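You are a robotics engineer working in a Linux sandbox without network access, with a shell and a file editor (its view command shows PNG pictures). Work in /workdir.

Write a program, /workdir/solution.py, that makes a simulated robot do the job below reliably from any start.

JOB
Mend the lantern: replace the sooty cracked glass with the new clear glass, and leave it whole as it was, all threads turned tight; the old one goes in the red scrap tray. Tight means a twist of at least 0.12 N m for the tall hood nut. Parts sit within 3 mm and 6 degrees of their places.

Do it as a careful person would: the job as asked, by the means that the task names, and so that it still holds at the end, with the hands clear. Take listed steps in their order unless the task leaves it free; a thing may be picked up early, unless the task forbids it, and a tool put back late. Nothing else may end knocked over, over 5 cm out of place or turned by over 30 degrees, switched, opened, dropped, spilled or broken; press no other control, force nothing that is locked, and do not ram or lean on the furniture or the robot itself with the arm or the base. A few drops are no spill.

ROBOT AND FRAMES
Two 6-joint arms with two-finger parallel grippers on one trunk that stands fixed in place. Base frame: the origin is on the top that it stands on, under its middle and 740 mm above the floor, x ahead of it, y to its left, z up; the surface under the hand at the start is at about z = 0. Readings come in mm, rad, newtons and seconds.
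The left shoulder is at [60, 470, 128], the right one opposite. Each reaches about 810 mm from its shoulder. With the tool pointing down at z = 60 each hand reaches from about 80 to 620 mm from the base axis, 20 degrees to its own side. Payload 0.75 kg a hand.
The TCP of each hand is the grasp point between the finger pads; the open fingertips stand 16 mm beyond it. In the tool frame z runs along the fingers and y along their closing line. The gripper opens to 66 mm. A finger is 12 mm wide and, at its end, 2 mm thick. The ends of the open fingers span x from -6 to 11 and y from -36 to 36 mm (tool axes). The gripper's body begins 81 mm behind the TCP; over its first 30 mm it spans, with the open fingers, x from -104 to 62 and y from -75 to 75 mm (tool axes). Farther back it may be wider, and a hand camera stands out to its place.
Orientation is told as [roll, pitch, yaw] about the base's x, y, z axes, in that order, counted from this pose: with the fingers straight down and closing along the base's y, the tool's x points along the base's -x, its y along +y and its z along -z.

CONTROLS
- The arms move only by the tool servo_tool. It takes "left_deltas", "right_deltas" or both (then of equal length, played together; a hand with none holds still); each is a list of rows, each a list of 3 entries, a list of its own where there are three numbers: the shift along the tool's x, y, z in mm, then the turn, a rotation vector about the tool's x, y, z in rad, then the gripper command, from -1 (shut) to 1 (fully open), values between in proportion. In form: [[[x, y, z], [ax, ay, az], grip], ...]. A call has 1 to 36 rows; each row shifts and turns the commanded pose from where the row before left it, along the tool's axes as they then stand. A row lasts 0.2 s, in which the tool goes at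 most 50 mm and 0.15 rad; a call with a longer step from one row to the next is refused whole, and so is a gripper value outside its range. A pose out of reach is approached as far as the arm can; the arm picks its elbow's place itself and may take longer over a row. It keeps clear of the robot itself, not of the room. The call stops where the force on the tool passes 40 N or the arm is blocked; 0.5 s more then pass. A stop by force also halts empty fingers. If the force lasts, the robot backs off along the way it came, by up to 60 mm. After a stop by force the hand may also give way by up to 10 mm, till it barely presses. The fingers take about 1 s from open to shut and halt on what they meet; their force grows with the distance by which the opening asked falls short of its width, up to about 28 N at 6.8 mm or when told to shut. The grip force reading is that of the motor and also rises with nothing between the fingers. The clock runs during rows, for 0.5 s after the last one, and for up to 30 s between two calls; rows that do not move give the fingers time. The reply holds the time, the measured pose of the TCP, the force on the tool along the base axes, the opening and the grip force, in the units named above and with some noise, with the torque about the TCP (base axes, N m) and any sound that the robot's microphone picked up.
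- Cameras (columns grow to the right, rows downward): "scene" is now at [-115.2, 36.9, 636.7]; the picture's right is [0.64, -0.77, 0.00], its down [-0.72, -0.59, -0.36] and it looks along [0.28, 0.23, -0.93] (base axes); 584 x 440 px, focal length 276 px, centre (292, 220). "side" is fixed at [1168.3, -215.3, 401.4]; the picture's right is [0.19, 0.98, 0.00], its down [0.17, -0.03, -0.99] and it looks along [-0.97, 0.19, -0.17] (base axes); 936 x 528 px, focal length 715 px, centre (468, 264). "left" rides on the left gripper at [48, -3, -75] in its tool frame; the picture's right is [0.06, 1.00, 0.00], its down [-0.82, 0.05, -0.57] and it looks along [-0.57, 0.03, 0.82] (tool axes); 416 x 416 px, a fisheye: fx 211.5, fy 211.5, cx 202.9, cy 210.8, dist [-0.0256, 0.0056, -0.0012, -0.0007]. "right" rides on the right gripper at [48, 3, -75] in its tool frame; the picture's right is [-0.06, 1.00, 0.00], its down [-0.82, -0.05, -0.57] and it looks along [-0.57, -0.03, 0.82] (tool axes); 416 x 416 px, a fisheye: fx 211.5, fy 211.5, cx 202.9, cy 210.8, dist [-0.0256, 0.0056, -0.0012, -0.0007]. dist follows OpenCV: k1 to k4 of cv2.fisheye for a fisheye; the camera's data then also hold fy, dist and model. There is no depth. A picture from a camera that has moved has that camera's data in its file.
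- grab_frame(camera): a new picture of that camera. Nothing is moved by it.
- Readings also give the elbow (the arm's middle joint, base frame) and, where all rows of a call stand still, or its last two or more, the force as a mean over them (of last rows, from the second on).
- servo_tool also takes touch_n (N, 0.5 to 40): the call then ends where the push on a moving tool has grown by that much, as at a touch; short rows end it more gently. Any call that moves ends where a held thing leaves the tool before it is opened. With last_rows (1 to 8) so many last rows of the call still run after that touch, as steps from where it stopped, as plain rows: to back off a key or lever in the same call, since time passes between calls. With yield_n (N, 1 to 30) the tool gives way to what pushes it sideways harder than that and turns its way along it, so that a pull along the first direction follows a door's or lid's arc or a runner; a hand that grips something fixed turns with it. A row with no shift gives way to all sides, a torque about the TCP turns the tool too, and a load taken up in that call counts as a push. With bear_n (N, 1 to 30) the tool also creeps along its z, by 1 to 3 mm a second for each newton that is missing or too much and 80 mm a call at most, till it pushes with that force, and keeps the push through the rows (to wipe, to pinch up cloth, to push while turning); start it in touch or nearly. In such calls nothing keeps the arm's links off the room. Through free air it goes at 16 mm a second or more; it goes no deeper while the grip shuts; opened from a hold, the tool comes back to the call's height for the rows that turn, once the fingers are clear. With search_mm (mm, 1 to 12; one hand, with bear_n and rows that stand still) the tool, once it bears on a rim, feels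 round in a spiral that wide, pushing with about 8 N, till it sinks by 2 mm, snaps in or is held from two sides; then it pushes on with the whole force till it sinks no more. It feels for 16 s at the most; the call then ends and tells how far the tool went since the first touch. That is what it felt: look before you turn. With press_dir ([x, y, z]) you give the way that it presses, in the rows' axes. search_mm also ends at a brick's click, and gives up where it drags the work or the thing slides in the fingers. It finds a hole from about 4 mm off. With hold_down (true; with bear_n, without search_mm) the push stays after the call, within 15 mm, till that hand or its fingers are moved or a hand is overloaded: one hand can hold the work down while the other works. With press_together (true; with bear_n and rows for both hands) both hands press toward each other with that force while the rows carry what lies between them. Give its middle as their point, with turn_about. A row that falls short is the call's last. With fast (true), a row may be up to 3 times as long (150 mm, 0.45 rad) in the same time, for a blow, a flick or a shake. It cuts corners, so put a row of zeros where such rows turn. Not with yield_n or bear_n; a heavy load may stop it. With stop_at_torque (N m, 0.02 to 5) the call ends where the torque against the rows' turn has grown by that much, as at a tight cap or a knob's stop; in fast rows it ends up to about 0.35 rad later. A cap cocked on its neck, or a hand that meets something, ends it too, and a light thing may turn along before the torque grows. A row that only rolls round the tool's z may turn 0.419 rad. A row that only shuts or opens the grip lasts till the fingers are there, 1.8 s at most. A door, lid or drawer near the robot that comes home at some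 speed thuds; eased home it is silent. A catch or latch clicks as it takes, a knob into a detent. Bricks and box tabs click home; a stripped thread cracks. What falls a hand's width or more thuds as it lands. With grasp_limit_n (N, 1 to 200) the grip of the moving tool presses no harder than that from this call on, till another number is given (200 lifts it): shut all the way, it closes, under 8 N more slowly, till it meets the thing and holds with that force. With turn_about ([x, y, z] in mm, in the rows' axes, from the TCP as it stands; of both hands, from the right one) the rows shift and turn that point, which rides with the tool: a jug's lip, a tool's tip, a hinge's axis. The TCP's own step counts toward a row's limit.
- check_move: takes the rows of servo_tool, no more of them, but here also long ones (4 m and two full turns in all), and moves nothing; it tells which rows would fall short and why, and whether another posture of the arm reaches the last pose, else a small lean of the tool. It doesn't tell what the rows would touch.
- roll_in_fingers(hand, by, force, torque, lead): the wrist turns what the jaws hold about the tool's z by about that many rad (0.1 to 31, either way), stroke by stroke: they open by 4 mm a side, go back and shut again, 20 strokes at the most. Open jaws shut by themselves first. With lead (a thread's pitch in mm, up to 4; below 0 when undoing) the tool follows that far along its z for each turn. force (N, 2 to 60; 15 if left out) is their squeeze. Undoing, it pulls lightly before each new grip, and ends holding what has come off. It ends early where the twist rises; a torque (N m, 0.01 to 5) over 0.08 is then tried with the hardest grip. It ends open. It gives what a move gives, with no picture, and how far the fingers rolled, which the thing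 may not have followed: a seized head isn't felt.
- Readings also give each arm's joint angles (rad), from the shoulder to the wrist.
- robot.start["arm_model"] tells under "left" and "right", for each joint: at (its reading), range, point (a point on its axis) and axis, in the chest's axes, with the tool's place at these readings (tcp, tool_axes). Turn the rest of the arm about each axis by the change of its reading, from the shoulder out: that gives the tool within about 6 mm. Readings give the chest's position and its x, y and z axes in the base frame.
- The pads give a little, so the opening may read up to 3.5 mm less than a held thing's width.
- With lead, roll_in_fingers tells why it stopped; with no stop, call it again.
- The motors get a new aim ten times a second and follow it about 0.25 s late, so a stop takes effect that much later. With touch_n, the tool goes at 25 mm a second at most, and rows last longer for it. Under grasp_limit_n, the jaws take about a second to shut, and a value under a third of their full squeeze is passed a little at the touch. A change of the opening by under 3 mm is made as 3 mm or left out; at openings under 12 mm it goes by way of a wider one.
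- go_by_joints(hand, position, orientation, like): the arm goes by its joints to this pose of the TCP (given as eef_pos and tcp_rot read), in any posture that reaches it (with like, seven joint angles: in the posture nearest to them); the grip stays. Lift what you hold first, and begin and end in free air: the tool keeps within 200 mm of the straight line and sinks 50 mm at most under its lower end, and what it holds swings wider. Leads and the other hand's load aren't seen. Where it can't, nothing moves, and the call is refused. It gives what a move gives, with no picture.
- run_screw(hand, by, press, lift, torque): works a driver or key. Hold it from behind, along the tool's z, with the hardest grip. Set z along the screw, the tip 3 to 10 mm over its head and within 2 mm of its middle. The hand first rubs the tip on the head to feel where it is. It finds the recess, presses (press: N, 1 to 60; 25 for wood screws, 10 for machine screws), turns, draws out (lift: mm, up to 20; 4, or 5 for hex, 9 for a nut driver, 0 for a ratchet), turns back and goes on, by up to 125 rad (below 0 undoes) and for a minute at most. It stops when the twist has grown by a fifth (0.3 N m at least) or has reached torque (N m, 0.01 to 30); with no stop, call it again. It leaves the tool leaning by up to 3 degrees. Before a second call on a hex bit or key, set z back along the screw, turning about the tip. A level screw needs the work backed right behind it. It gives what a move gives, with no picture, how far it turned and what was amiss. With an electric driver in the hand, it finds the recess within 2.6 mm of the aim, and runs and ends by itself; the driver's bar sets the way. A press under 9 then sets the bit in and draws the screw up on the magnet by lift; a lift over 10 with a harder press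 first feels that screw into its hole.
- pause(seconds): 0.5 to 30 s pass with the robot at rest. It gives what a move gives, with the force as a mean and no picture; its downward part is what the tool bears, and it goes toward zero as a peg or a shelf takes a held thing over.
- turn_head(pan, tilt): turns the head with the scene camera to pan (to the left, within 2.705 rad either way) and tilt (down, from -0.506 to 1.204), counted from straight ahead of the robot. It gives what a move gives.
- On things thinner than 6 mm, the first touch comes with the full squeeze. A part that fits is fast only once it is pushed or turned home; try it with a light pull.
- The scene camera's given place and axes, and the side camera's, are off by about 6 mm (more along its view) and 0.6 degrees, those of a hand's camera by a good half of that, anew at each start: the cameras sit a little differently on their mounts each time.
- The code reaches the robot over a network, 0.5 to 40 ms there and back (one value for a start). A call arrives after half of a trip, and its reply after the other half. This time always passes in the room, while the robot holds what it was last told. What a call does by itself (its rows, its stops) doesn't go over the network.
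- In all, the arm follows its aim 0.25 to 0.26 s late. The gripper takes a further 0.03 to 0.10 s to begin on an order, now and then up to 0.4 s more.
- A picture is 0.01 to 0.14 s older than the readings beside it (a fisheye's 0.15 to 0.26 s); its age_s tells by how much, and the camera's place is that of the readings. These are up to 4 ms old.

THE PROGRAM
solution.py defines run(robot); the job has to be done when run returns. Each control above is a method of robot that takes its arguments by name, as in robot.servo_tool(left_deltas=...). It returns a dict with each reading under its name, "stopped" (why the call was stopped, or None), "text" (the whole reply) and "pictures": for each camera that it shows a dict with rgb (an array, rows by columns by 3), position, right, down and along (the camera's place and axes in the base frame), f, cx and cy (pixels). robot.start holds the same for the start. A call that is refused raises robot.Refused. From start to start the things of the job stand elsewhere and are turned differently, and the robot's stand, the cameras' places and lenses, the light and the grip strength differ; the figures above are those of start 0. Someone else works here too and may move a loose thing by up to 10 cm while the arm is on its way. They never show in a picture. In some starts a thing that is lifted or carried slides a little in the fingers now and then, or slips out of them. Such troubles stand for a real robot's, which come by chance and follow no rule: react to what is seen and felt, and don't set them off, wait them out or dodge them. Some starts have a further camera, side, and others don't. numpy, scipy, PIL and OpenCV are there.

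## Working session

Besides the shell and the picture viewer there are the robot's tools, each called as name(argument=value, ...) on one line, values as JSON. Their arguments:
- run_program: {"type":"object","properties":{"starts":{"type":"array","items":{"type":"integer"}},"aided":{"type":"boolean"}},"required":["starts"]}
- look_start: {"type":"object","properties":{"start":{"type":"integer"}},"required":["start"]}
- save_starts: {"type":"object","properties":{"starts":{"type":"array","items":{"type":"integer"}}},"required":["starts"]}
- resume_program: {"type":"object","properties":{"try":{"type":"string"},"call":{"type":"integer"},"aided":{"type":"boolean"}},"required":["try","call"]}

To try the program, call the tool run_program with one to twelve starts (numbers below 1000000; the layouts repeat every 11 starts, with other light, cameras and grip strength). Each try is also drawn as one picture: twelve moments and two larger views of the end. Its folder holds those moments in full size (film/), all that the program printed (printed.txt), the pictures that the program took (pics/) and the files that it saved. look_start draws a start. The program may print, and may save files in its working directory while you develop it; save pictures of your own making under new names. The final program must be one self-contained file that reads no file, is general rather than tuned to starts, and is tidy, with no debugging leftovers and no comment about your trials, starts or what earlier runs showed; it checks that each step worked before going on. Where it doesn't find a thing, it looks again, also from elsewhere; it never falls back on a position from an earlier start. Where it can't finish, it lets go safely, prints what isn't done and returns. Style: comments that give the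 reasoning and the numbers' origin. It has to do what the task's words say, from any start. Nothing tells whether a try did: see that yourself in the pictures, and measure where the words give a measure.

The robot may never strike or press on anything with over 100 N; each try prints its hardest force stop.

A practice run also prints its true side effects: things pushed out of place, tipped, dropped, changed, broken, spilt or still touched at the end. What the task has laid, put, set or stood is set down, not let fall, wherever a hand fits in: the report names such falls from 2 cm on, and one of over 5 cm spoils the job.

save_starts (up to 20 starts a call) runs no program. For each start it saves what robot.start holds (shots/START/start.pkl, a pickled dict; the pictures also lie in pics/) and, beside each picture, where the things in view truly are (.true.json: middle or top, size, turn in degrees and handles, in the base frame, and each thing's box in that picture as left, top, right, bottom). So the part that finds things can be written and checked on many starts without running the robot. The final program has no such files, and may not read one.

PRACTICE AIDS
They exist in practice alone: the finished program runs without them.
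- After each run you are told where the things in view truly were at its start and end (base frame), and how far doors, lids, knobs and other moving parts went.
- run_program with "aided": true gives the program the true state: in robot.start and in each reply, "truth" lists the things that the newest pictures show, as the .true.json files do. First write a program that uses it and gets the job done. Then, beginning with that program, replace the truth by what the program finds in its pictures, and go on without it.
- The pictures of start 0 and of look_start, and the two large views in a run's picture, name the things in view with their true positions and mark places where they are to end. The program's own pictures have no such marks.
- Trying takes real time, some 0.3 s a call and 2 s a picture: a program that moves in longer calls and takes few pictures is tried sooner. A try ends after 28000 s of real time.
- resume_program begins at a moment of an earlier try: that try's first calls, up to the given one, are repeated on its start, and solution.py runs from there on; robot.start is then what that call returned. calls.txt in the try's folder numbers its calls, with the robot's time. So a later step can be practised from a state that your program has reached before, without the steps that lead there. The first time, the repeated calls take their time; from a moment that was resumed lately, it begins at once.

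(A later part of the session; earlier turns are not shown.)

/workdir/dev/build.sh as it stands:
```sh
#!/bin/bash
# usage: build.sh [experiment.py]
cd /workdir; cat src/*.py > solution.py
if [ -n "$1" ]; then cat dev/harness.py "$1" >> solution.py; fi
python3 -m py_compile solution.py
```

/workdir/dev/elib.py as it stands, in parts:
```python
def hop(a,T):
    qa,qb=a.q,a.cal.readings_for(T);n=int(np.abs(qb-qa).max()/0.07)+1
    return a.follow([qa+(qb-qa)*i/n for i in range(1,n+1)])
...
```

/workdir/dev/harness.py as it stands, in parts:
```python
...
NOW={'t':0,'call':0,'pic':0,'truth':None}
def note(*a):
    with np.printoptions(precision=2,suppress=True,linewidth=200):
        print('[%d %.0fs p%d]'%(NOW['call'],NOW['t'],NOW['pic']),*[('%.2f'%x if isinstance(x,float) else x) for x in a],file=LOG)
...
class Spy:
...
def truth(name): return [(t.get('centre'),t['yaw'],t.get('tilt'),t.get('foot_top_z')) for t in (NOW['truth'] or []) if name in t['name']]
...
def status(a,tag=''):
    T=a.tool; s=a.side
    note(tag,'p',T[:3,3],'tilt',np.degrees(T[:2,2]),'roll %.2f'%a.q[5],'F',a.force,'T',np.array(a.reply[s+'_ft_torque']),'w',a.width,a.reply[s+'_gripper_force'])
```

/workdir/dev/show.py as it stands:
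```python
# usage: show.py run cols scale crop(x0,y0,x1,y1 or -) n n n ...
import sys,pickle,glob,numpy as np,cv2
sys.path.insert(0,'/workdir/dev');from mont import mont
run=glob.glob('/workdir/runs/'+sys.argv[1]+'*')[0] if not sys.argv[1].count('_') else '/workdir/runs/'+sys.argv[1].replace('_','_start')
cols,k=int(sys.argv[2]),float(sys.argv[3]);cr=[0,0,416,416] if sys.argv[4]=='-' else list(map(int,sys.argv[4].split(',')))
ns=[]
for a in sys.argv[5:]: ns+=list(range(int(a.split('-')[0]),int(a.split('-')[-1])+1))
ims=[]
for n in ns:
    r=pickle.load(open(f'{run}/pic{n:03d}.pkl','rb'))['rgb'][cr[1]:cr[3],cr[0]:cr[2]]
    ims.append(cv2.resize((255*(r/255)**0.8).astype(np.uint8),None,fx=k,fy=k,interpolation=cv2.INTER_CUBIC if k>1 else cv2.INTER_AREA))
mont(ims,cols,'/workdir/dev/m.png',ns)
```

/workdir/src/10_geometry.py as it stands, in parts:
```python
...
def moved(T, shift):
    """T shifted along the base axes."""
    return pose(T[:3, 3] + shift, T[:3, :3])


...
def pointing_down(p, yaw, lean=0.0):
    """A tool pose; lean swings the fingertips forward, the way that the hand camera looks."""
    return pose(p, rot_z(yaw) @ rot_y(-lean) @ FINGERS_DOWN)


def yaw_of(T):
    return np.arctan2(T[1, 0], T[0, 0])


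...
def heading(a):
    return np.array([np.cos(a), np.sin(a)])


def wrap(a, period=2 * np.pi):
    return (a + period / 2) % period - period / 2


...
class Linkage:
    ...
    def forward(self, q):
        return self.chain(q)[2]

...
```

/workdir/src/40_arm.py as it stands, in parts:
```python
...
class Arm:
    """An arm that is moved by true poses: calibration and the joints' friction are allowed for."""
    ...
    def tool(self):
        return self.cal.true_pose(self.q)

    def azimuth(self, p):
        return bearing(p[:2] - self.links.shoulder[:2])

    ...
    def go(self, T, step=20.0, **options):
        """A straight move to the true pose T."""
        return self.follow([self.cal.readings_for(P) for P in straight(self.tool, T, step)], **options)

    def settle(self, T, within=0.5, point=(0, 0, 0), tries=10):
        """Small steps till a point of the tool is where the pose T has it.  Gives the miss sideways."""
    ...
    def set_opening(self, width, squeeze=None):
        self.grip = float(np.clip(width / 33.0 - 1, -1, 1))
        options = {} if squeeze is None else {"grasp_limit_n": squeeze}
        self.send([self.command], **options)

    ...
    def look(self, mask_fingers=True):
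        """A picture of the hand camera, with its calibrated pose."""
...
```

```bash
cd /workdir; cat dev/harness.py dev/e3.py
```

```text
# development only: logs what the program sees and does
import pickle, time
LOG=open('log.txt','w',buffering=1)
NOW={'t':0,'call':0,'pic':0,'truth':None}
def note(*a):
    with np.printoptions(precision=2,suppress=True,linewidth=200):
        print('[%d %.0fs p%d]'%(NOW['call'],NOW['t'],NOW['pic']),*[('%.2f'%x if isinstance(x,float) else x) for x in a],file=LOG)
PICS=[]
class Spy:
    def __init__(s,r): s._r=r; s.start=r.start; s.Refused=r.Refused
    def __getattr__(s,n):
        f=getattr(s._r,n)
        def g(**k):
            L=f(**k)
            if 'time_s' in L: NOW['t']=L['time_s']; NOW['call']+=1
            if L.get('truth'): NOW['truth']=L['truth']
            if L.get('stopped'): note('STOP',n,{a:b for a,b in k.items() if 'deltas' not in a},L['stopped'])
            extra=[l for l in L['text'].split('\n') if not l.startswith(('time_s','left_','right_','chest','head pan','taken','left joints','right joints','stopped'))]
            if extra and n!='check_move': note('TEXT',n,extra)
            return L
        return g
def truth(name): return [(t.get('centre'),t['yaw'],t.get('tilt'),t.get('foot_top_z')) for t in (NOW['truth'] or []) if name in t['name']]
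_look=Arm.look
def look(self,*a,**k):
    p=_look(self,*a,**k); NOW['pic']+=1
    pickle.dump(dict(n=NOW['pic'],side=self.side,rgb=p.rgb.astype(np.uint8),clear=np.packbits(p.clear>0.5),pose=p.pose,mount=self.cal.mount(),q=self.q,width=self.width,truth=NOW['truth'],
        marks={n:self.cal.mark(n) for n in self.cal.marks},t=NOW['t']),open('pic%03d.pkl'%NOW['pic'],'wb'))
    return p
Arm.look=look
def status(a,tag=''):
    T=a.tool; s=a.side
    note(tag,'p',T[:3,3],'tilt',np.degrees(T[:2,2]),'roll %.2f'%a.q[5],'F',a.force,'T',np.array(a.reply[s+'_ft_torque']),'w',a.width,a.reply[s+'_gripper_force'])
def hop(a,T):
    qa,qb=a.q,a.cal.readings_for(T);n=int(np.abs(qb-qa).max()/0.07)+1
    return a.follow([qa+(qb-qa)*i/n for i in range(1,n+1)])
def sight(a,shape,search):
    pic=a.look();L=a.cal.mark('lantern')
    if search:
        sc,p=find_hood(pic,L[:2,3],60,np.arange(115,170,6.));yaw=find_nut_line(pic,p);yaw=yaw_of(L)+wrap(yaw-yaw_of(L),np.pi)
        G=upright(p,p[2]+LANTERN_Z-HOOD_Z,yaw)
    else: G=L
    f=Fit(pic,shape,inv(pic.pose)@G,[5,5,5,.06,.06,.06],(10,7,5,3,2,1.5))
    note('sight',f.support,f.seen,twist(inv(L)@pic.pose@f.pose)*[1,1,1,57,57,57])
    if f.support>0.6: a.cal.saw('lantern',a.q,f)
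    return f
def calibrate(a,c,yaw):
    a.cal.add_mark('lantern',upright(c,LANTERN_Z,yaw),[6,6,.2,.05])
    az=a.azimuth(c);u=heading(az)
    hop(a,pointing_down([*(c-150*u),280],az))
    for w in (66,30,66): a.set_opening(w);note('fingers',a.look_at_fingers(),a.cal.values[6:9])
    for i,(r,z,dy,lean) in enumerate([(-30,260,0,0),(-120,230,0,0.3),(0,220,0,0),(0,220,1.3,0),(0,220,-1.3,0),(-60,260,0.6,0)]):
        hop(a,pointing_down([*(c+r*u),z],az+dy,lean));sight(a,whole_lantern(),i<2)
    note('cal',np.degrees(a.cal.values[:6]),a.cal.values[6:9])

def relook(a,shape,guess=None):
    pic=a.look();L=a.cal.mark('lantern') if guess is None else guess
    f=Fit(pic,shape,inv(pic.pose)@L,[2,2,1,.01,.01,.03],(5,3,2,1.5))
    return pic,f,pic.pose@f.pose
def relook(a,shape,L,side=6):
    pic=a.look()
    f=locate(pic,shape,inv(pic.pose)@L,shift_grid(side,1.2),[2,2,1,.01,.01,.04])
    return pic,f,pic.pose@f.pose
def flat(T,z): return upright(T[:2,3],z,yaw_of(T))
def unscrew(a,L,side,others):
    p=apply(L,[side*ROD_X,0,0]);az=a.azimuth(p);rise=0;S=2.7
    T=pointing_down([p[0],p[1],205],az);hop(a,T);a.set_opening(32);a.roll(S)
    T=pointing_down([p[0],p[1],176],az-S);a.go(T,8)
    nut=pose([side*ROD_X,0,NUT_Z-LANTERN_Z])
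    for i in range(8):
        sh=Shape(whole_lantern(others),nut_shape(side*ROD_X,NUT_Z-LANTERN_Z+rise))
        pic,f,L=relook(a,sh,flat(L,LANTERN_Z))
        g=Fit(pic,nut_shape(),f.pose@moved(nut,[0,0,rise]),[1,1,1,.005,.005,.005],(3,2,1.5))
        N=pic.pose@g.pose
        p=apply(L,[side*ROD_X,0,30+NUT_Z-LANTERN_Z+rise]);T=pointing_down(p+[0,0,3],az-S)
        m=a.settle(T,0.4,(0,0,8))
        note(i,'sup',f.support,g.support,'nut',(inv(f.pose)@g.pose)[:3,3]-nut[:3,3],'L',L[:3,3],'miss',m,[t[0][2] for t in truth('nut')],truth('tank')[0][:3])
        a.set_opening(0,15 if i==0 else 10)
        a.roll(-2*S);rise=min(rise+0.69,5)
        if i<7: a.set_opening(32);a.roll(2*S)
    status(a,'free')
    a.go(moved(a.tool,[0,0,8]),3);status(a,'lift');a.look();note(truth('nut'),truth('tank'))
    a.go(moved(a.tool,[0,0,35]));a.look()
    a.roll(S)
    return L
def put(a,xy,z):
    az=a.azimuth(np.array(xy));hop(a,pointing_down([*xy,230],az))
    T=pointing_down([*xy,z+15],az);a.go(T);a.settle(T,1);status(a,'above');a.look()
    a.go(moved(T,[0,0,-22]),2,touch_n=4);status(a,'touch');a.look()
    a.set_opening(min(66,a.width+14));a.look();status(a,'open')
    a.go(moved(a.tool,[0,0,40]),8);a.look();a.go(pointing_down([*xy,230],az))
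def run(robot):
    robot=Spy(robot);NOW['truth']=robot.start['truth']
    hd=truth('green hood')[0];c=np.array(hd[0][:2]);a=Arm(robot,'left' if c[1]>0 else 'right')
    calibrate(a,c,np.radians(hd[1]))
    pickle.dump(a.cal.__dict__|{'links':None},open('cal.pkl','wb'))
    L=a.cal.mark('lantern')
    L=unscrew(a,L,1,(-1,));put(a,(230,230),33)
    L=unscrew(a,L,-1,());put(a,(-80,270),33);note(truth('nut'))
    a.set_opening(66)
    az=a.azimuth(L[:3,3]);yaw=az+wrap(yaw_of(L)-az,np.pi)
    T=pointing_down([*L[:2,3],205],yaw);hop(a,T)
    pic,f,L=relook(a,whole_lantern(()),flat(L,LANTERN_Z));note(f.support,L[:3,3])
    T=pointing_down([*L[:2,3],162],yaw);a.go(T,8);a.settle(T);a.look();a.set_opening(0,15);status(a,'hood');a.look()
    for dz in (5,5,10,40): a.go(moved(a.tool,[0,0,dz]),4);status(a,'lift');a.look()
    robot.grab_frame(camera='side')
    put(a,(220,60),23);note(truth('hood'))
    c=L[:2,3];u=heading(az)
    for r,z,dy,lean in [(0,240,0,0),(0,190,yaw-az,0),(0,190,yaw-az+1.57,0),(-110,170,0,0.3),(-130,130,0,0.6)]:
        hop(a,pointing_down([*(c+r*u),z],az+dy,lean));a.look()
    robot.grab_frame(camera='side')
    hop(a,pointing_down([*c,230],az))
    note(NOW['truth']);pickle.dump(L,open('L.pkl','wb'))
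```

```bash
cd /workdir; python3 dev/show.py 007 3 1.3 - 49-53 44; cat runs/007_start3/log.txt | tail -40 | cut -c1-260
```

```text
[65 101s p13] 3 sup 0.88 0.73 nut [0.42 0.07 1.21] L [ 70.43 150.79 145.53] miss 0.55 [157.0, 159.0] ([67.0, 150.0, 75.0], 117.0, 0)
[77 116s p14] 4 sup 0.87 0.65 nut [ 0.21 -0.07  2.11] L [ 69.76 151.2  145.78] miss 0.29 [157.0, 160.0] ([67.0, 150.0, 75.0], 117.0, 0)
[92 134s p15] 5 sup 0.88 0.65 nut [ 0.25 -0.    2.81] L [ 69.39 151.29 145.54] miss 0.19 [157.0, 160.0] ([66.0, 150.0, 75.0], 117.0, 0)
[107 152s p16] 6 sup 0.86 0.65 nut [ 0.38 -0.11  3.37] L [ 69.39 151.28 145.69] miss 0.49 [157.0, 161.0] ([66.0, 150.0, 75.0], 117.0, 0)
[120 168s p17] 7 sup 0.85 0.76 nut [ 0.2  -0.12  4.2 ] L [ 68.08 153.02 145.71] miss 0.37 [157.0, 162.0] ([65.0, 152.0, 75.0], 115.0, 0)
[122 173s p17] free p [ 46.2  200.25 181.43] tilt [-0.24 -0.15] roll 2.74 F [-0.4 -2.6 -0.7] T [ 0.01 -0.01 -0.02] w 20.00 8.70
[123 174s p17] lift p [ 45.93 200.24 188.8 ] tilt [-0.3  -0.02] roll 2.75 F [-0.2 -0.5 -5.2] T [-0.27  0.04 -0.04] w 20.00 9.20
[124 175s p18] [([86.0, 104.0, 157.0], 115.0, 0, [142.0, 172.0]), ([42.0, 198.0, 170.0], 38.0, 2, [154.0, 185.0])] [([65.0, 152.0, 75.0], 115.0, 0, [0.0, 149.0])]
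[136 190s p19] above p [229.93 229.17  48.41] tilt [ 0.32 -0.06] roll 0.06 F [ 4.1 -5.  -0.5] T [0.19 0.19 0.  ] w 20.00 8.80
[138 193s p20] STOP servo_tool {'touch_n': 4} stopped in row 10 (left hand): the force on the tool changed by as much as was asked; the commanded pose now lies on the row's line, as far along as the tool got
[138 193s p20] touch p [228.78 230.66  34.39] tilt [-0.14  0.26] roll 0.05 F [-2.1  2.5 -1. ] T [-0.19 -0.16  0.  ] w 20.00 8.90
[141 196s p22] open p [228.4  231.28  34.58] tilt [-0.21  0.35] roll 0.05 F [-1.1   0.62 -0.95] T [-0.14 -0.19 -0.07] w 33.90 0.10
[151 211s p24] 0 sup 0.88 0.67 nut [-0.18 -0.02  0.13] L [ 67.65 153.17 145.33] miss 0.14 [157.0, 15.0] ([65.0, 152.0, 75.0], 115.0, 0)
[161 224s p25] 1 sup 0.84 0.67 nut [-0.33  0.    0.98] L [ 67.79 153.39 145.29] miss 0.31 [158.0, 15.0] ([65.0, 152.0, 75.0], 115.0, 0)
[167 235s p26] 2 sup 0.87 0.71 nut [-0.26 -0.04  1.65] L [ 67.93 153.46 145.22] miss 0.21 [158.0, 15.0] ([65.0, 152.0, 75.0], 116.0, 0)
[180 251s p27] 3 sup 0.84 0.76 nut [-0.32 -0.02  2.42] L [ 68.02 153.57 145.14] miss 0.27 [159.0, 15.0] ([65.0, 152.0, 75.0], 116.0, 0)
[195 269s p28] 4 sup 0.86 0.65 nut [-0.13 -0.    2.84] L [ 68.25 153.42 145.27] miss 0.63 [160.0, 15.0] ([65.0, 152.0, 75.0], 116.0, 0)
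[208 285s p29] 5 sup 0.86 0.69 nut [-0.24 -0.02  3.72] L [ 68.38 153.6  145.1 ] miss 0.10 [160.0, 15.0] ([66.0, 152.0, 75.0], 116.0, 0)
[223 303s p30] 6 sup 0.87 0.69 nut [-0.02 -0.02  4.09] L [ 68.39 153.51 145.43] miss 2.84 [161.0, 15.0] ([66.0, 152.0, 75.0], 116.0, 0)
[238 320s p31] 7 sup 0.85 0.72 nut [0.21 0.   4.47] L [ 71.85 153.15 145.55] miss 0.64 [162.0, 15.0] ([69.0, 152.0, 75.0], 115.0, 0)
[240 325s p31] free p [ 92.17 105.11 180.92] tilt [ 0.38 -0.01] roll 2.74 F [-1.   6.1 -0.5] T [-0.12  0.03  0.  ] w 21.30 9.40
[241 326s p31] lift p [ 92.09 104.69 187.99] tilt [0.3  0.08] roll 2.74 F [-0.4  2.4 -5.7] T [-0.22 -0.13 -0.01] w 21.30 8.60
[242 328s p32] [([89.0, 103.0, 170.0], 76.0, 0, [155.0, 185.0]), ([224.0, 230.0, 15.0], -78.0, 0, [0.0, 30.0])] [([69.0, 152.0, 75.0], 115.0, 0, [0.0, 149.0])]
[250 340s p33] above p [-79.37 269.99  47.68] tilt [0.14 0.1 ] roll 0.06 F [ 1.9  4.2 -1.5] T [ 0.    0.03 -0.01] w 21.30 9.10
[252 342s p34] STOP servo_tool {'touch_n': 4} stopped in row 3 (left hand): the force on the tool changed by as much as was asked; the commanded pose now lies on the row's line, as far along as the tool got
[252 342s p34] touch p [-79.41 269.73  44.97] tilt [0.13 0.11] roll 0.06 F [-2.  -2.5 -4.6] T [-0.13  0.16  0.04] w 21.30 9.30
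[255 345s p36] open p [-79.12 270.9   45.2 ] tilt [0.27 0.55] roll 0.06 F [-1.69 -1.95 -3.12] T [-0.14  0.03 -0.02] w 35.40 0.10
[258 350s p37] [([-85.0, 267.0, 15.0], -117.0, 0, [0.0, 30.0]), ([224.0, 230.0, 15.0], -78.0, 0, [0.0, 30.0])]
[261 355s p38] 0.98 [ 71.86 153.02 145.44]
[270 364s p39] hood p [ 71.65 152.47 162.03] tilt [-0.5  -0.12] roll 0.42 F [-0.28  4.56 -0.93] T [ 0.08 -0.07  0.01] w 49.60 12.60
[272 366s p40] lift p [ 71.54 151.76 165.02] tilt [-0.5  -0.13] roll 0.42 F [ 1.5 -0.6 -6.1] T [-0.21  0.03  0.05] w 49.60 12.90
[274 368s p41] lift p [ 71.58 152.04 170.33] tilt [-0.49 -0.13] roll 0.42 F [-0.8 -0.9 -5.4] T [-0.25  0.    0.05] w 49.60 12.80
[276 370s p42] lift p [ 71.83 152.12 179.64] tilt [-0.48 -0.12] roll 0.42 F [ 0.6 -1.5 -5.5] T [-0.24  0.02 -0.01] w 49.60 12.60
[278 374s p43] lift p [ 71.82 152.29 220.56] tilt [-0.45 -0.12] roll 0.42 F [-0.2 -1.1 -6.3] T [-0.26  0.05 -0.02] w 49.60 12.30
[283 382s p44] above p [220.02  59.48  37.78] tilt [-0.01  0.13] roll 0.05 F [-3.7  8.1 -1.8] T [-0.24 -0.04  0.05] w 49.60 12.80
[285 385s p45] STOP servo_tool {'touch_n': 4} stopped in row 10 (left hand): the force on the tool changed by as much as was asked; the commanded pose now lies on the row's line, as far along as the tool got
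[285 385s p45] touch p [221.53  58.67  22.67] tilt [ 0.04 -0.1 ] roll 0.05 F [-1.4  1.6 -1.7] T [-0.2 -0.1  0. ] w 49.60 12.70
[288 388s p47] open p [221.53  61.25  22.93] tilt [0.1  0.74] roll 0.05 F [-0.97  2.16  0.48] T [ 0.2   0.01 -0.03] w 63.70 0.00
[291 394s p48] [([218.0, 59.0, 15.0], 112.0, 0, [0.0, 29.0]), ([-85.0, 267.0, 15.0], -117.0, 0, [0.0, 30.0]), ([224.0, 230.0, 15.0], -78.0, 0, [0.0, 30.0])]
[302 420s p53] [{'name': 'lantern tank', 'centre': [69.0, 152.0, 75.0], 'size': [126.0, 129.0, 149.0], 'yaw': 115.0, 'tilt': 0, 'foot_top_z': [0.0, 149.0]}, {'name': 'new clear glass', 'centre': [-241.0, 177.0, 43.0], 'size': [58.0, 58.0, 70.0], 'yaw': 59.0, '
```

View /workdir/dev/m.png

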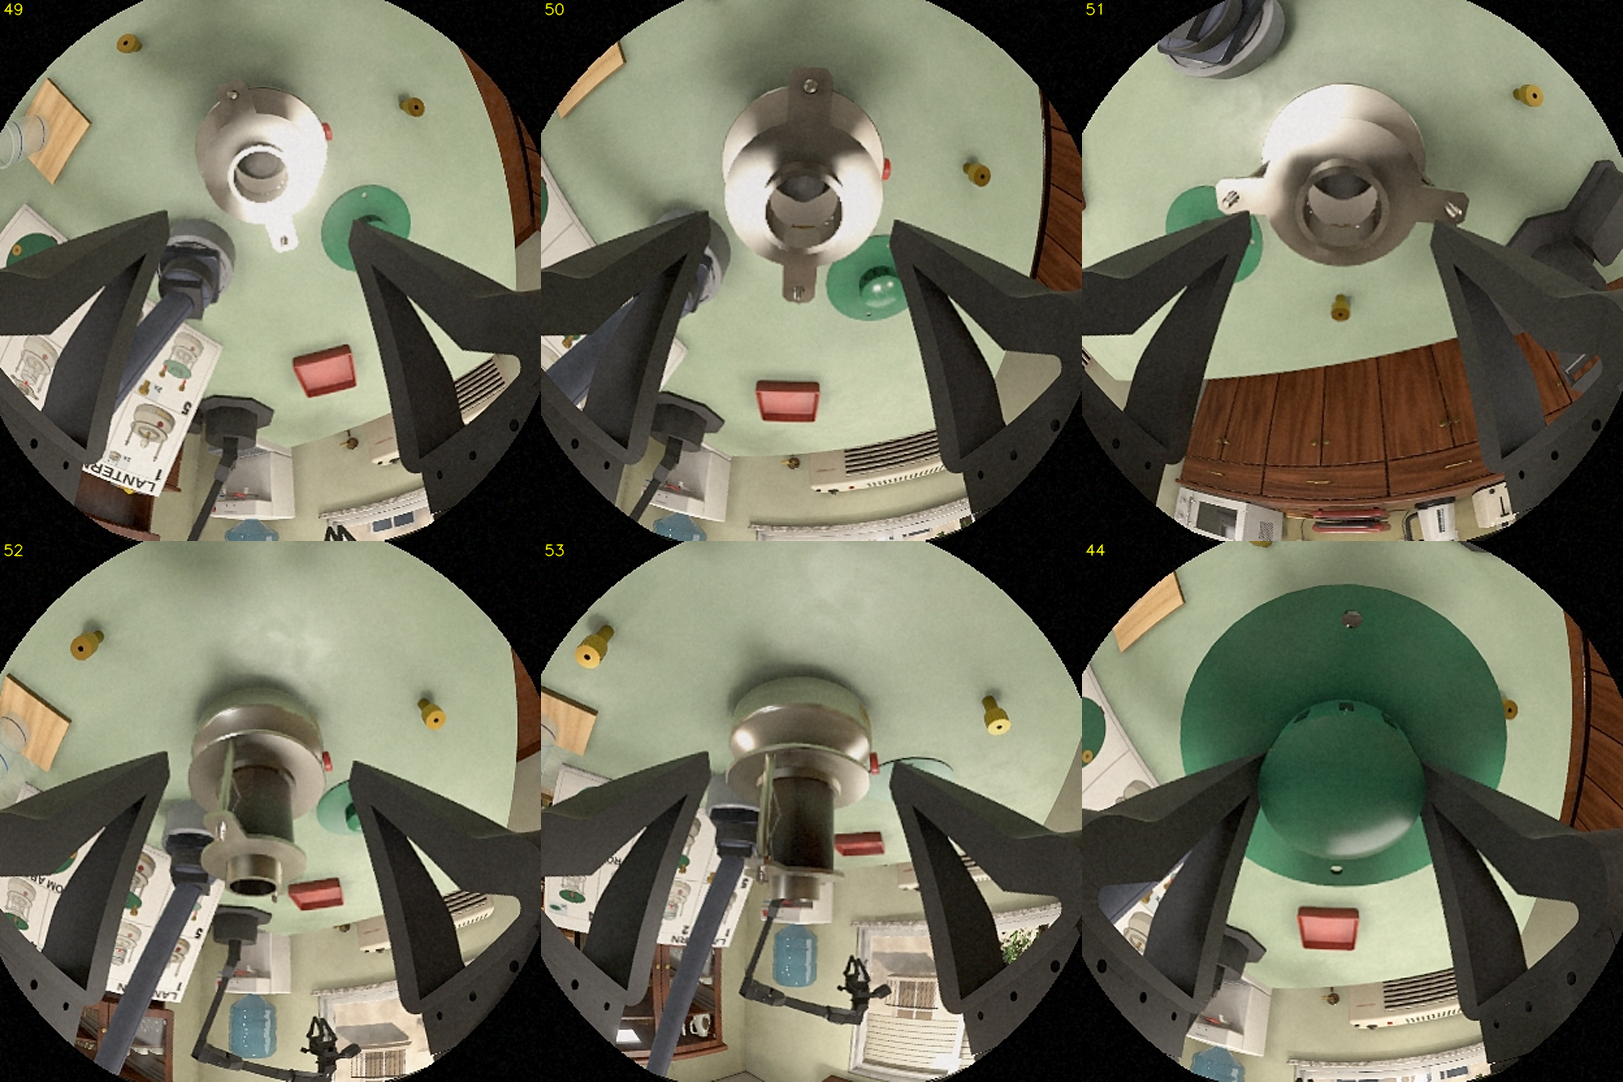

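```bash
cd /workdir; python3 dev/show.py 007 2 3.3 90,40,330,290 50-53; ls runs/007_start3/pics | grep side; tail -1 runs/007_start3/log.txt
```

```text
000_side.json
000_side.png
362_side.json
362_side.png
396_side.json
396_side.png
[302 420s p53] [{'name': 'lantern tank', 'centre': [69.0, 152.0, 75.0], 'size': [126.0, 129.0, 149.0], 'yaw': 115.0, 'tilt': 0, 'foot_top_z': [0.0, 149.0]}, {'name': 'new clear glass', 'centre': [-241.0, 177.0, 43.0], 'size': [58.0, 58.0, 70.0], 'yaw': 59.0, 'tilt': 0, 'foot_top_z': [8.0, 78.0]}, {'name': 'chimney collar', 'centre': [67.0, 151.0, 146.0], 'size': [121.0, 74.0, 19.0], 'yaw': 115.0, 'tilt': 0, 'foot_top_z': [136.0, 155.0]}, {'name': 'green hood', 'centre': [218.0, 59.0, 15.0], 'size': [127.0, 128.0, 29.0], 'yaw': 112.0, 'tilt': 0, 'foot_top_z': [0.0, 29.0]}, {'name': 'tall hood nut', 'centre': [-85.0, 267.0, 15.0], 'size': [22.0, 22.0, 30.0], 'yaw': -117.0, 'tilt': 0, 'foot_top_z': [0.0, 30.0]}, {'name': 'tall hood nut', 'centre': [224.0, 230.0, 15.0], 'size': [22.0, 22.0, 30.0], 'yaw': -78.0, 'tilt': 0, 'foot_top_z': [0.0, 30.0]}, {'name': 'sooty cracked glass', 'centre': [67.0, 151.0, 101.0], 'size': [58.0, 58.0, 70.0], 'yaw': 115.0, 'tilt': 0, 'foot_top_z': [66.0, 136.0]}, {'name': 'scrap', 'top': [239.0, -240.0, 4.0], 'size': [124.0, 104.0], 'yaw': 116.0}, {'name': 'spare glass board', 'centre': [-220.0, 176.0, 4.0], 'size': [110.0, 110.0, 8.0], 'yaw': 135.0, 'tilt': 0, 'foot_top_z': [0.0, 8.0]}, {'name': 'red scrap tray', 'centre': [239.0, -240.0, 13.0], 'size': [130.0, 110.0, 25.0], 'yaw': 116.0, 'tilt': 0, 'foot_top_z': [0.0, 25.0]}, {'name': 'lantern leaflet', 'centre': [-187.0, -132.0, 133.0], 'size': [420.0, 193.0, 265.0], 'yaw': 142.0, 'tilt': 0, 'foot_top_z': [0.0, 265.0]}]
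```

View /workdir/dev/m.png

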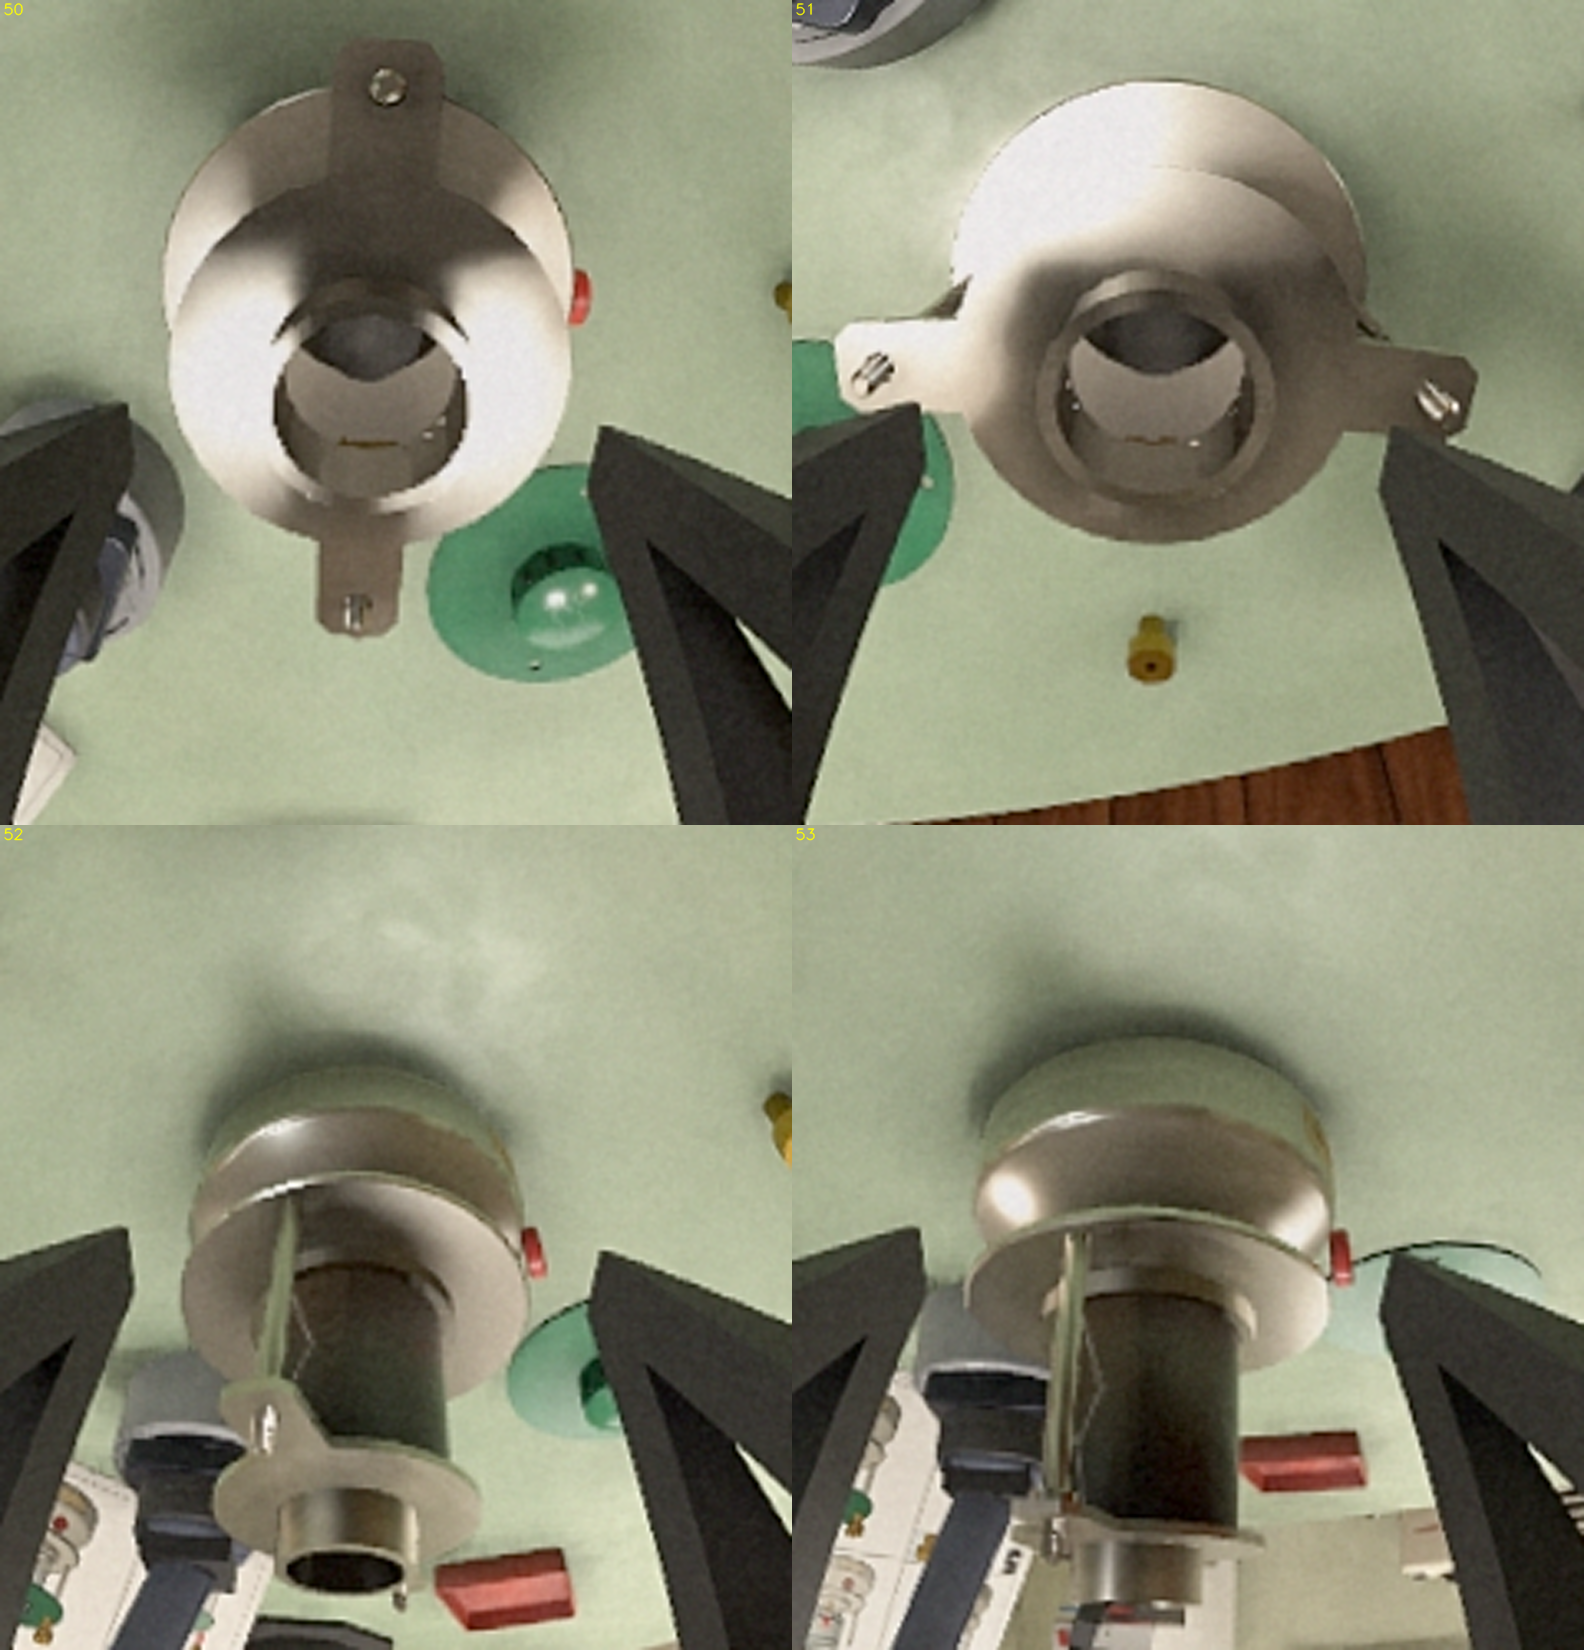

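```bash
cd /workdir; cat dev/elib.py > dev/e4.py; cat >> dev/e4.py <<'E'
def put2(a,xy,z,yaw=None):
    az=a.azimuth(np.array(xy)) if yaw is None else yaw;hop(a,pointing_down([*xy,max(230,a.tool[2,3])],az))
    T=pointing_down([*xy,z+15],az);a.go(T);a.settle(T,1);status(a,'above');a.look()
    for k in range(12):
        a.go(moved(a.tool,[0,0,-2]),2);status(a,'down');note('cmd',a.links.forward(a.command)[2,3]-a.links.forward(a.q)[2,3])
        if a.force[2]>8: break
    a.look()
    a.set_opening(min(66,a.width+14));a.look();status(a,'open')
    a.go(moved(a.tool,[0,0,40]),8);a.look();a.go(pointing_down([*xy,230],az))
def run(robot):
    robot=Spy(robot)
    a=Arm(robot,'left');d=pickle.load(open('/workdir/runs/007_start3/cal.pkl','rb'));d.pop('links');a.cal.__dict__.update(d)
    L=pickle.load(open('/workdir/runs/007_start3/L.pkl','rb'))
    c=L[:2,3];az=a.azimuth(c);yaw=az+wrap(yaw_of(L)-az,np.pi);u=heading(az)
    T=pointing_down([*c,185],yaw);hop(a,T);a.set_opening(50);a.look()
    T=pointing_down([*c,157],yaw);a.go(T,8);a.settle(T);a.look();a.set_opening(0,12);status(a,'collar');a.look()
    for dz in (5,5,10,40): a.go(moved(a.tool,[0,0,dz]),4);status(a,'lift');a.look()
    put2(a,(-60,360),21);note(truth('collar'))
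    a.set_opening(66)
    for r,z,dy,lean in [(0,240,0,0),(0,190,yaw-az,0),(0,190,yaw-az+1.57,0),(0,160,yaw-az,0)]:
        hop(a,pointing_down([*(c+r*u),z],az+dy,lean));a.look()
    T=pointing_down([*c,160],yaw);a.settle(T)
    T=pointing_down([*c,128],yaw);a.go(T,8);a.settle(T);a.look();a.set_opening(0,10);status(a,'glass');a.look()
    for dz in (5,10,20,20,20,30): a.go(moved(a.tool,[0,0,dz]),4);status(a,'lift');a.look()
    robot.grab_frame(camera='side')
    put2(a,(270,330),62);note(truth('sooty'))
    for r,z,dy,lean in [(0,280,0,0),(0,220,yaw-az,0),(0,180,yaw-az,0),(0,190,yaw-az+1.57,0),(-110,170,0,0.3),(-130,130,0,0.6)]:
        hop(a,pointing_down([*(c+r*u),z],az+dy,lean));a.look()
    robot.grab_frame(camera='side')
    hop(a,pointing_down([*c,260],az))
    g=np.array([-241,177.]);az=a.azimuth(g);u=heading(az)
    for r,z,dy,lean in [(-60,260,0,0),(0,200,0,0),(0,150,0,0),(0,110,0,0),(0,110,1.2,0),(-90,130,0,0.3)]:
        hop(a,pointing_down([*(g+r*u),z],az+dy,lean));a.look()
    hop(a,pointing_down([*g,230],az))
    note(NOW['truth'])
E
dev/build.sh dev/e4.py; tail -2 runs/007_start3/calls.txt
```

```text
356 416.5 s grab_frame
357 420.3 s servo_tool
```

resume_program(try="007_start3", call=357, aided=true)

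```text
start 3: the program ran to its end; ended at 622 s after 185 calls; force stops 0; side effects: sl collar is still touched; picture: runs/008_start3/film.png
truly, at the start (base frame, mm): lantern tank middle [68.0, 150.0, 75.0], turned 117.0 degrees; new clear glass middle [-241.0, 177.0, 43.0], turned 59.0 degrees; green hood middle [66.0, 149.0, 154.0], turned 117.0 degrees; tall hood nut middle [90.0, 103.0, 157.0], turned 117.0 degrees; tall hood nut middle [42.0, 195.0, 157.0], turned 117.0 degrees; sooty cracked glass middle [66.0, 149.0, 101.0], turned 117.0 degrees; scrap top [239.0, -240.0, 4.0], turned 116.0 degrees; red scrap tray middle [239.0, -240.0, 13.0], turned 116.0 degrees
truly, at the end (base frame, mm): lantern tank middle [2.0, 144.0, 75.0], turned 81.0 degrees; new clear glass middle [-241.0, 177.0, 43.0], turned 59.0 degrees; chimney collar middle [-63.0, 349.0, 31.0], turned 45.0 degrees; green hood middle [218.0, 59.0, 15.0], turned 112.0 degrees; tall hood nut middle [-85.0, 267.0, 15.0], turned -117.0 degrees; tall hood nut middle [224.0, 230.0, 15.0], turned -78.0 degrees; sooty cracked glass middle [-19.0, 133.0, 108.0], turned 137.0 degrees; scrap top [239.0, -240.0, 4.0], turned 116.0 degrees; red scrap tray middle [239.0, -240.0, 13.0], turned 116.0 degrees
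```

```bash
cd /workdir; cat runs/008_start3/log.txt | head -60 | cut -c1-220; python3 dev/show.py 008 4 0.95 - 1-16
```

```text
[7 430s p2] collar p [ 71.68 153.51 156.17] tilt [0.07 0.23] roll 0.42 F [ 0.38 -6.02  0.95] T [ 0.07 -0.19 -0.07] w 37.40 10.50
[9 432s p3] lift p [ 71.83 154.11 158.84] tilt [0.02 0.46] roll 0.42 F [-1.  -1.9 -5.4] T [-0.22 -0.05  0.03] w 37.40 10.30
[11 434s p4] lift p [ 71.75 154.2  162.94] tilt [0.03 0.46] roll 0.42 F [-0.9 -3.6 -7. ] T [-0.25 -0.04  0.01] w 37.40 9.70
[13 436s p5] lift p [ 71.64 155.08 174.33] tilt [-0.05  0.54] roll 0.42 F [ 0.8 -0.2 -5.4] T [-0.24 -0.01  0.04] w 37.40 10.20
[15 440s p6] lift p [ 72.65 154.37 214.44] tilt [-0.04  0.59] roll 0.42 F [ 0.3 -1.6 -4.3] T [-0.21  0.01 -0.03] w 37.40 10.10
[18 447s p7] TEXT servo_tool ["left hand out of reach, approached as far as the arm can: row 9 (row 9: the arm would meet the robot's body; short by 9.0 mm and 0.0 rad)"]
[19 447s p7] TEXT servo_tool ["left hand out of reach, approached as far as the arm can: row 1 (row 1: the arm would meet the robot's body; short by 23.0 mm and 0.0 rad)"]
[20 448s p7] TEXT servo_tool ["left hand out of reach, approached as far as the arm can: row 1 (row 1: the arm would meet the robot's body; short by 21.0 mm and 0.0 rad)"]
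[21 449s p7] TEXT servo_tool ["left hand out of reach, approached as far as the arm can: row 1 (row 1: the arm would meet the robot's body; short by 20.0 mm and 0.0 rad)"]
[22 450s p7] TEXT servo_tool ["left hand out of reach, approached as far as the arm can: row 1 (row 1: the arm would meet the robot's body; short by 20.0 mm and 0.0 rad)"]
[23 450s p7] TEXT servo_tool ["left hand out of reach, approached as far as the arm can: row 1 (row 1: the arm would meet the robot's body; short by 18.0 mm and 0.0 rad)"]
[24 451s p7] TEXT servo_tool ["left hand out of reach, approached as far as the arm can: row 1 (row 1: the arm would meet the robot's body; short by 18.0 mm and 0.0 rad)"]
[25 452s p7] TEXT servo_tool ["left hand out of reach, approached as far as the arm can: row 1 (row 1: the arm would meet the robot's body; short by 17.0 mm and 0.0 rad)"]
[26 452s p7] TEXT servo_tool ["left hand out of reach, approached as far as the arm can: row 1 (row 1: the arm would meet the robot's body; short by 16.0 mm and 0.0 rad)"]
[27 453s p7] TEXT servo_tool ["left hand out of reach, approached as far as the arm can: row 1 (row 1: the arm would meet the robot's body; short by 15.0 mm and 0.0 rad)"]
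[28 454s p7] TEXT servo_tool ["left hand out of reach, approached as far as the arm can: row 1 (row 1: the arm would meet the robot's body; short by 13.0 mm and 0.0 rad)"]
[28 454s p7] above p [-57.69 359.67  63.27] tilt [0.59 0.3 ] roll 0.04 F [-1.5 -2.8  1.8] T [-0.02 -0.07 -0.05] w 37.40 9.90
[30 456s p8] down p [-57.28 359.96  63.18] tilt [0.6 0.3] roll 0.04 F [-1.1 -1.5  0.5] T [ 0.01 -0.03 -0.08] w 37.40 9.70
[30 456s p8] cmd -151.19
[31 457s p8] down p [-57.28 360.06  63.08] tilt [0.59 0.3 ] roll 0.04 F [-1.7 -1.3  0.4] T [-0.01 -0.01 -0.04] w 37.40 9.00
[31 457s p8] cmd -150.88
[32 458s p8] down p [-57.18 360.16  62.97] tilt [0.63 0.34] roll 0.04 F [-1.1 -2.6  0.8] T [ 0.   -0.06 -0.05] w 37.40 9.90
[32 458s p8] cmd -150.56
[33 459s p8] down p [-56.11 359.94  62.47] tilt [0.6  0.39] roll 0.04 F [-3.9 -3.3  0.7] T [0.02 0.   0.02] w 37.40 10.20
[33 459s p8] cmd -149.82
[34 460s p8] down p [-56.02 360.03  62.89] tilt [0.56 0.26] roll 0.04 F [-4.6 -4.9 -0.5] T [-0.21  0.16  0.04] w 37.40 9.80
[34 460s p8] cmd -149.95
[35 460s p8] TEXT servo_tool ["left hand out of reach, approached as far as the arm can: row 1 (row 1: the arm would meet the robot's body; short by 4.0 mm and 0.017 rad)"]
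[35 460s p8] down p [-55.92 360.13  62.79] tilt [0.56 0.26] roll 0.04 F [-4.4 -4.1 -1. ] T [-0.19  0.14  0.  ] w 37.40 9.20
[35 460s p8] cmd -150.04
[36 461s p8] down p [-54.34 360.08  63.01] tilt [0.53 0.22] roll 0.04 F [-6.3 -3.7 -1.8] T [-0.22  0.13  0.03] w 37.40 9.40
[36 461s p8] cmd -149.92
[37 462s p8] down p [-54.24 360.18  63.01] tilt [0.53 0.22] roll 0.04 F [-5.5 -3.4 -1.1] T [-0.13  0.1   0.02] w 37.40 9.70
[37 462s p8] cmd -150.06
[38 463s p8] down p [-54.2  360.27  63.82] tilt [0.38 0.21] roll 0.04 F [-5.9 -4.2 -1.7] T [-0.18  0.15  0.02] w 37.40 9.80
[38 463s p8] cmd -150.48
[39 464s p8] down p [-54.31 360.57  63.82] tilt [0.37 0.21] roll 0.04 F [-5.7 -4.5 -0.9] T [-0.14  0.12  0.06] w 37.40 10.30
[39 464s p8] cmd -150.50
[40 465s p8] down p [-53.97 360.77  64.15] tilt [0.14 0.13] roll 0.04 F [-5.8 -4.1 -0.6] T [-0.15  0.14  0.06] w 37.40 10.50
[40 465s p8] cmd -150.36
[41 466s p8] down p [-52.56 361.73  64.5 ] tilt [ 0.1  -0.08] roll 0.04 F [-4.5 -4.2  0.5] T [-0.15  0.26  0.08] w 37.40 10.40
[41 466s p8] cmd -150.45
[44 469s p10] open p [-50.63 362.97  63.86] tilt [0.58 0.17] roll 0.04 F [-2.3  -1.77  1.96] T [0.   0.02 0.02] w 51.40 0.00
[47 474s p11] [([-62.0, 352.0, 32.0], 46.0, 24, [-6.0, 69.0])]
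[49 478s p11] TEXT servo_tool ["left hand out of reach, approached as far as the arm can: row 10 (row 10: the arm would meet the robot's body; short by 5.0 mm and 0.017 rad)"]
[51 479s p12] TEXT servo_tool ["left hand out of reach, approached as far as the arm can: row 1 (row 1: the arm would meet the robot's body; short by 21.0 mm and 0.087 rad)"]
[53 481s p13] TEXT servo_tool ["left hand out of reach, approached as far as the arm can: row 1 (row 1: the arm would meet the robot's body; short by 5.0 mm and 0.07 rad)"]
[55 483s p14] TEXT servo_tool ["left hand out of reach, approached as far as the arm can: row 1 (row 1: the arm would meet the robot's body; short by 17.0 mm and 0.087 rad)"]
[57 485s p15] TEXT servo_tool ["left hand out of reach, approached as far as the arm can: row 1 (row 1: the arm would meet the robot's body; short by 18.0 mm and 0.122 rad)"]
[58 485s p15] TEXT servo_tool ["left hand out of reach, approached as far as the arm can: row 1 (row 1: the arm would meet the robot's body; short by 17.0 mm and 0.122 rad)"]
[59 486s p15] TEXT servo_tool ["left hand out of reach, approached as far as the arm can: row 1 (row 1: the arm would meet the robot's body; short by 16.0 mm and 0.122 rad)"]
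[60 487s p15] TEXT servo_tool ["left hand out of reach, approached as far as the arm can: row 1 (row 1: the arm would meet the robot's body; short by 15.0 mm and 0.122 rad)"]
[61 488s p15] TEXT servo_tool ["left hand out of reach, approached as far as the arm can: row 1 (row 1: the arm would meet the robot's body; short by 15.0 mm and 0.122 rad)"]
[62 488s p15] TEXT servo_tool ["left hand out of reach, approached as far as the arm can: row 1 (row 1: the arm would meet the robot's body; short by 15.0 mm and 0.122 rad)"]
[63 489s p15] TEXT servo_tool ["left hand out of reach, approached as far as the arm can: row 1 (row 1: the arm would meet the robot's body; short by 14.0 mm and 0.122 rad)"]
[64 490s p15] TEXT servo_tool ["left hand out of reach, approached as far as the arm can: row 1 (row 1: the arm would meet the robot's body; short by 13.0 mm and 0.122 rad)"]
[65 490s p15] TEXT servo_tool ["left hand out of reach, approached as far as the arm can: row 1 (row 1: the arm would meet the robot's body; short by 14.0 mm and 0.122 rad)"]
[66 491s p15] TEXT servo_tool ["left hand out of reach, approached as far as the arm can: row 1 (row 1: the arm would meet the robot's body; short by 12.0 mm and 0.122 rad)"]
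[67 492s p15] TEXT servo_tool ["left hand out of reach, approached as far as the arm can: row 1 (row 1: the arm would meet the robot's body; short by 6.0 mm and 0.017 rad)"]
[68 492s p15] TEXT servo_tool ["left hand out of reach, approached as far as the arm can: row 1 (row 1: the arm would meet the robot's body; short by 14.0 mm and 0.105 rad)"]
```

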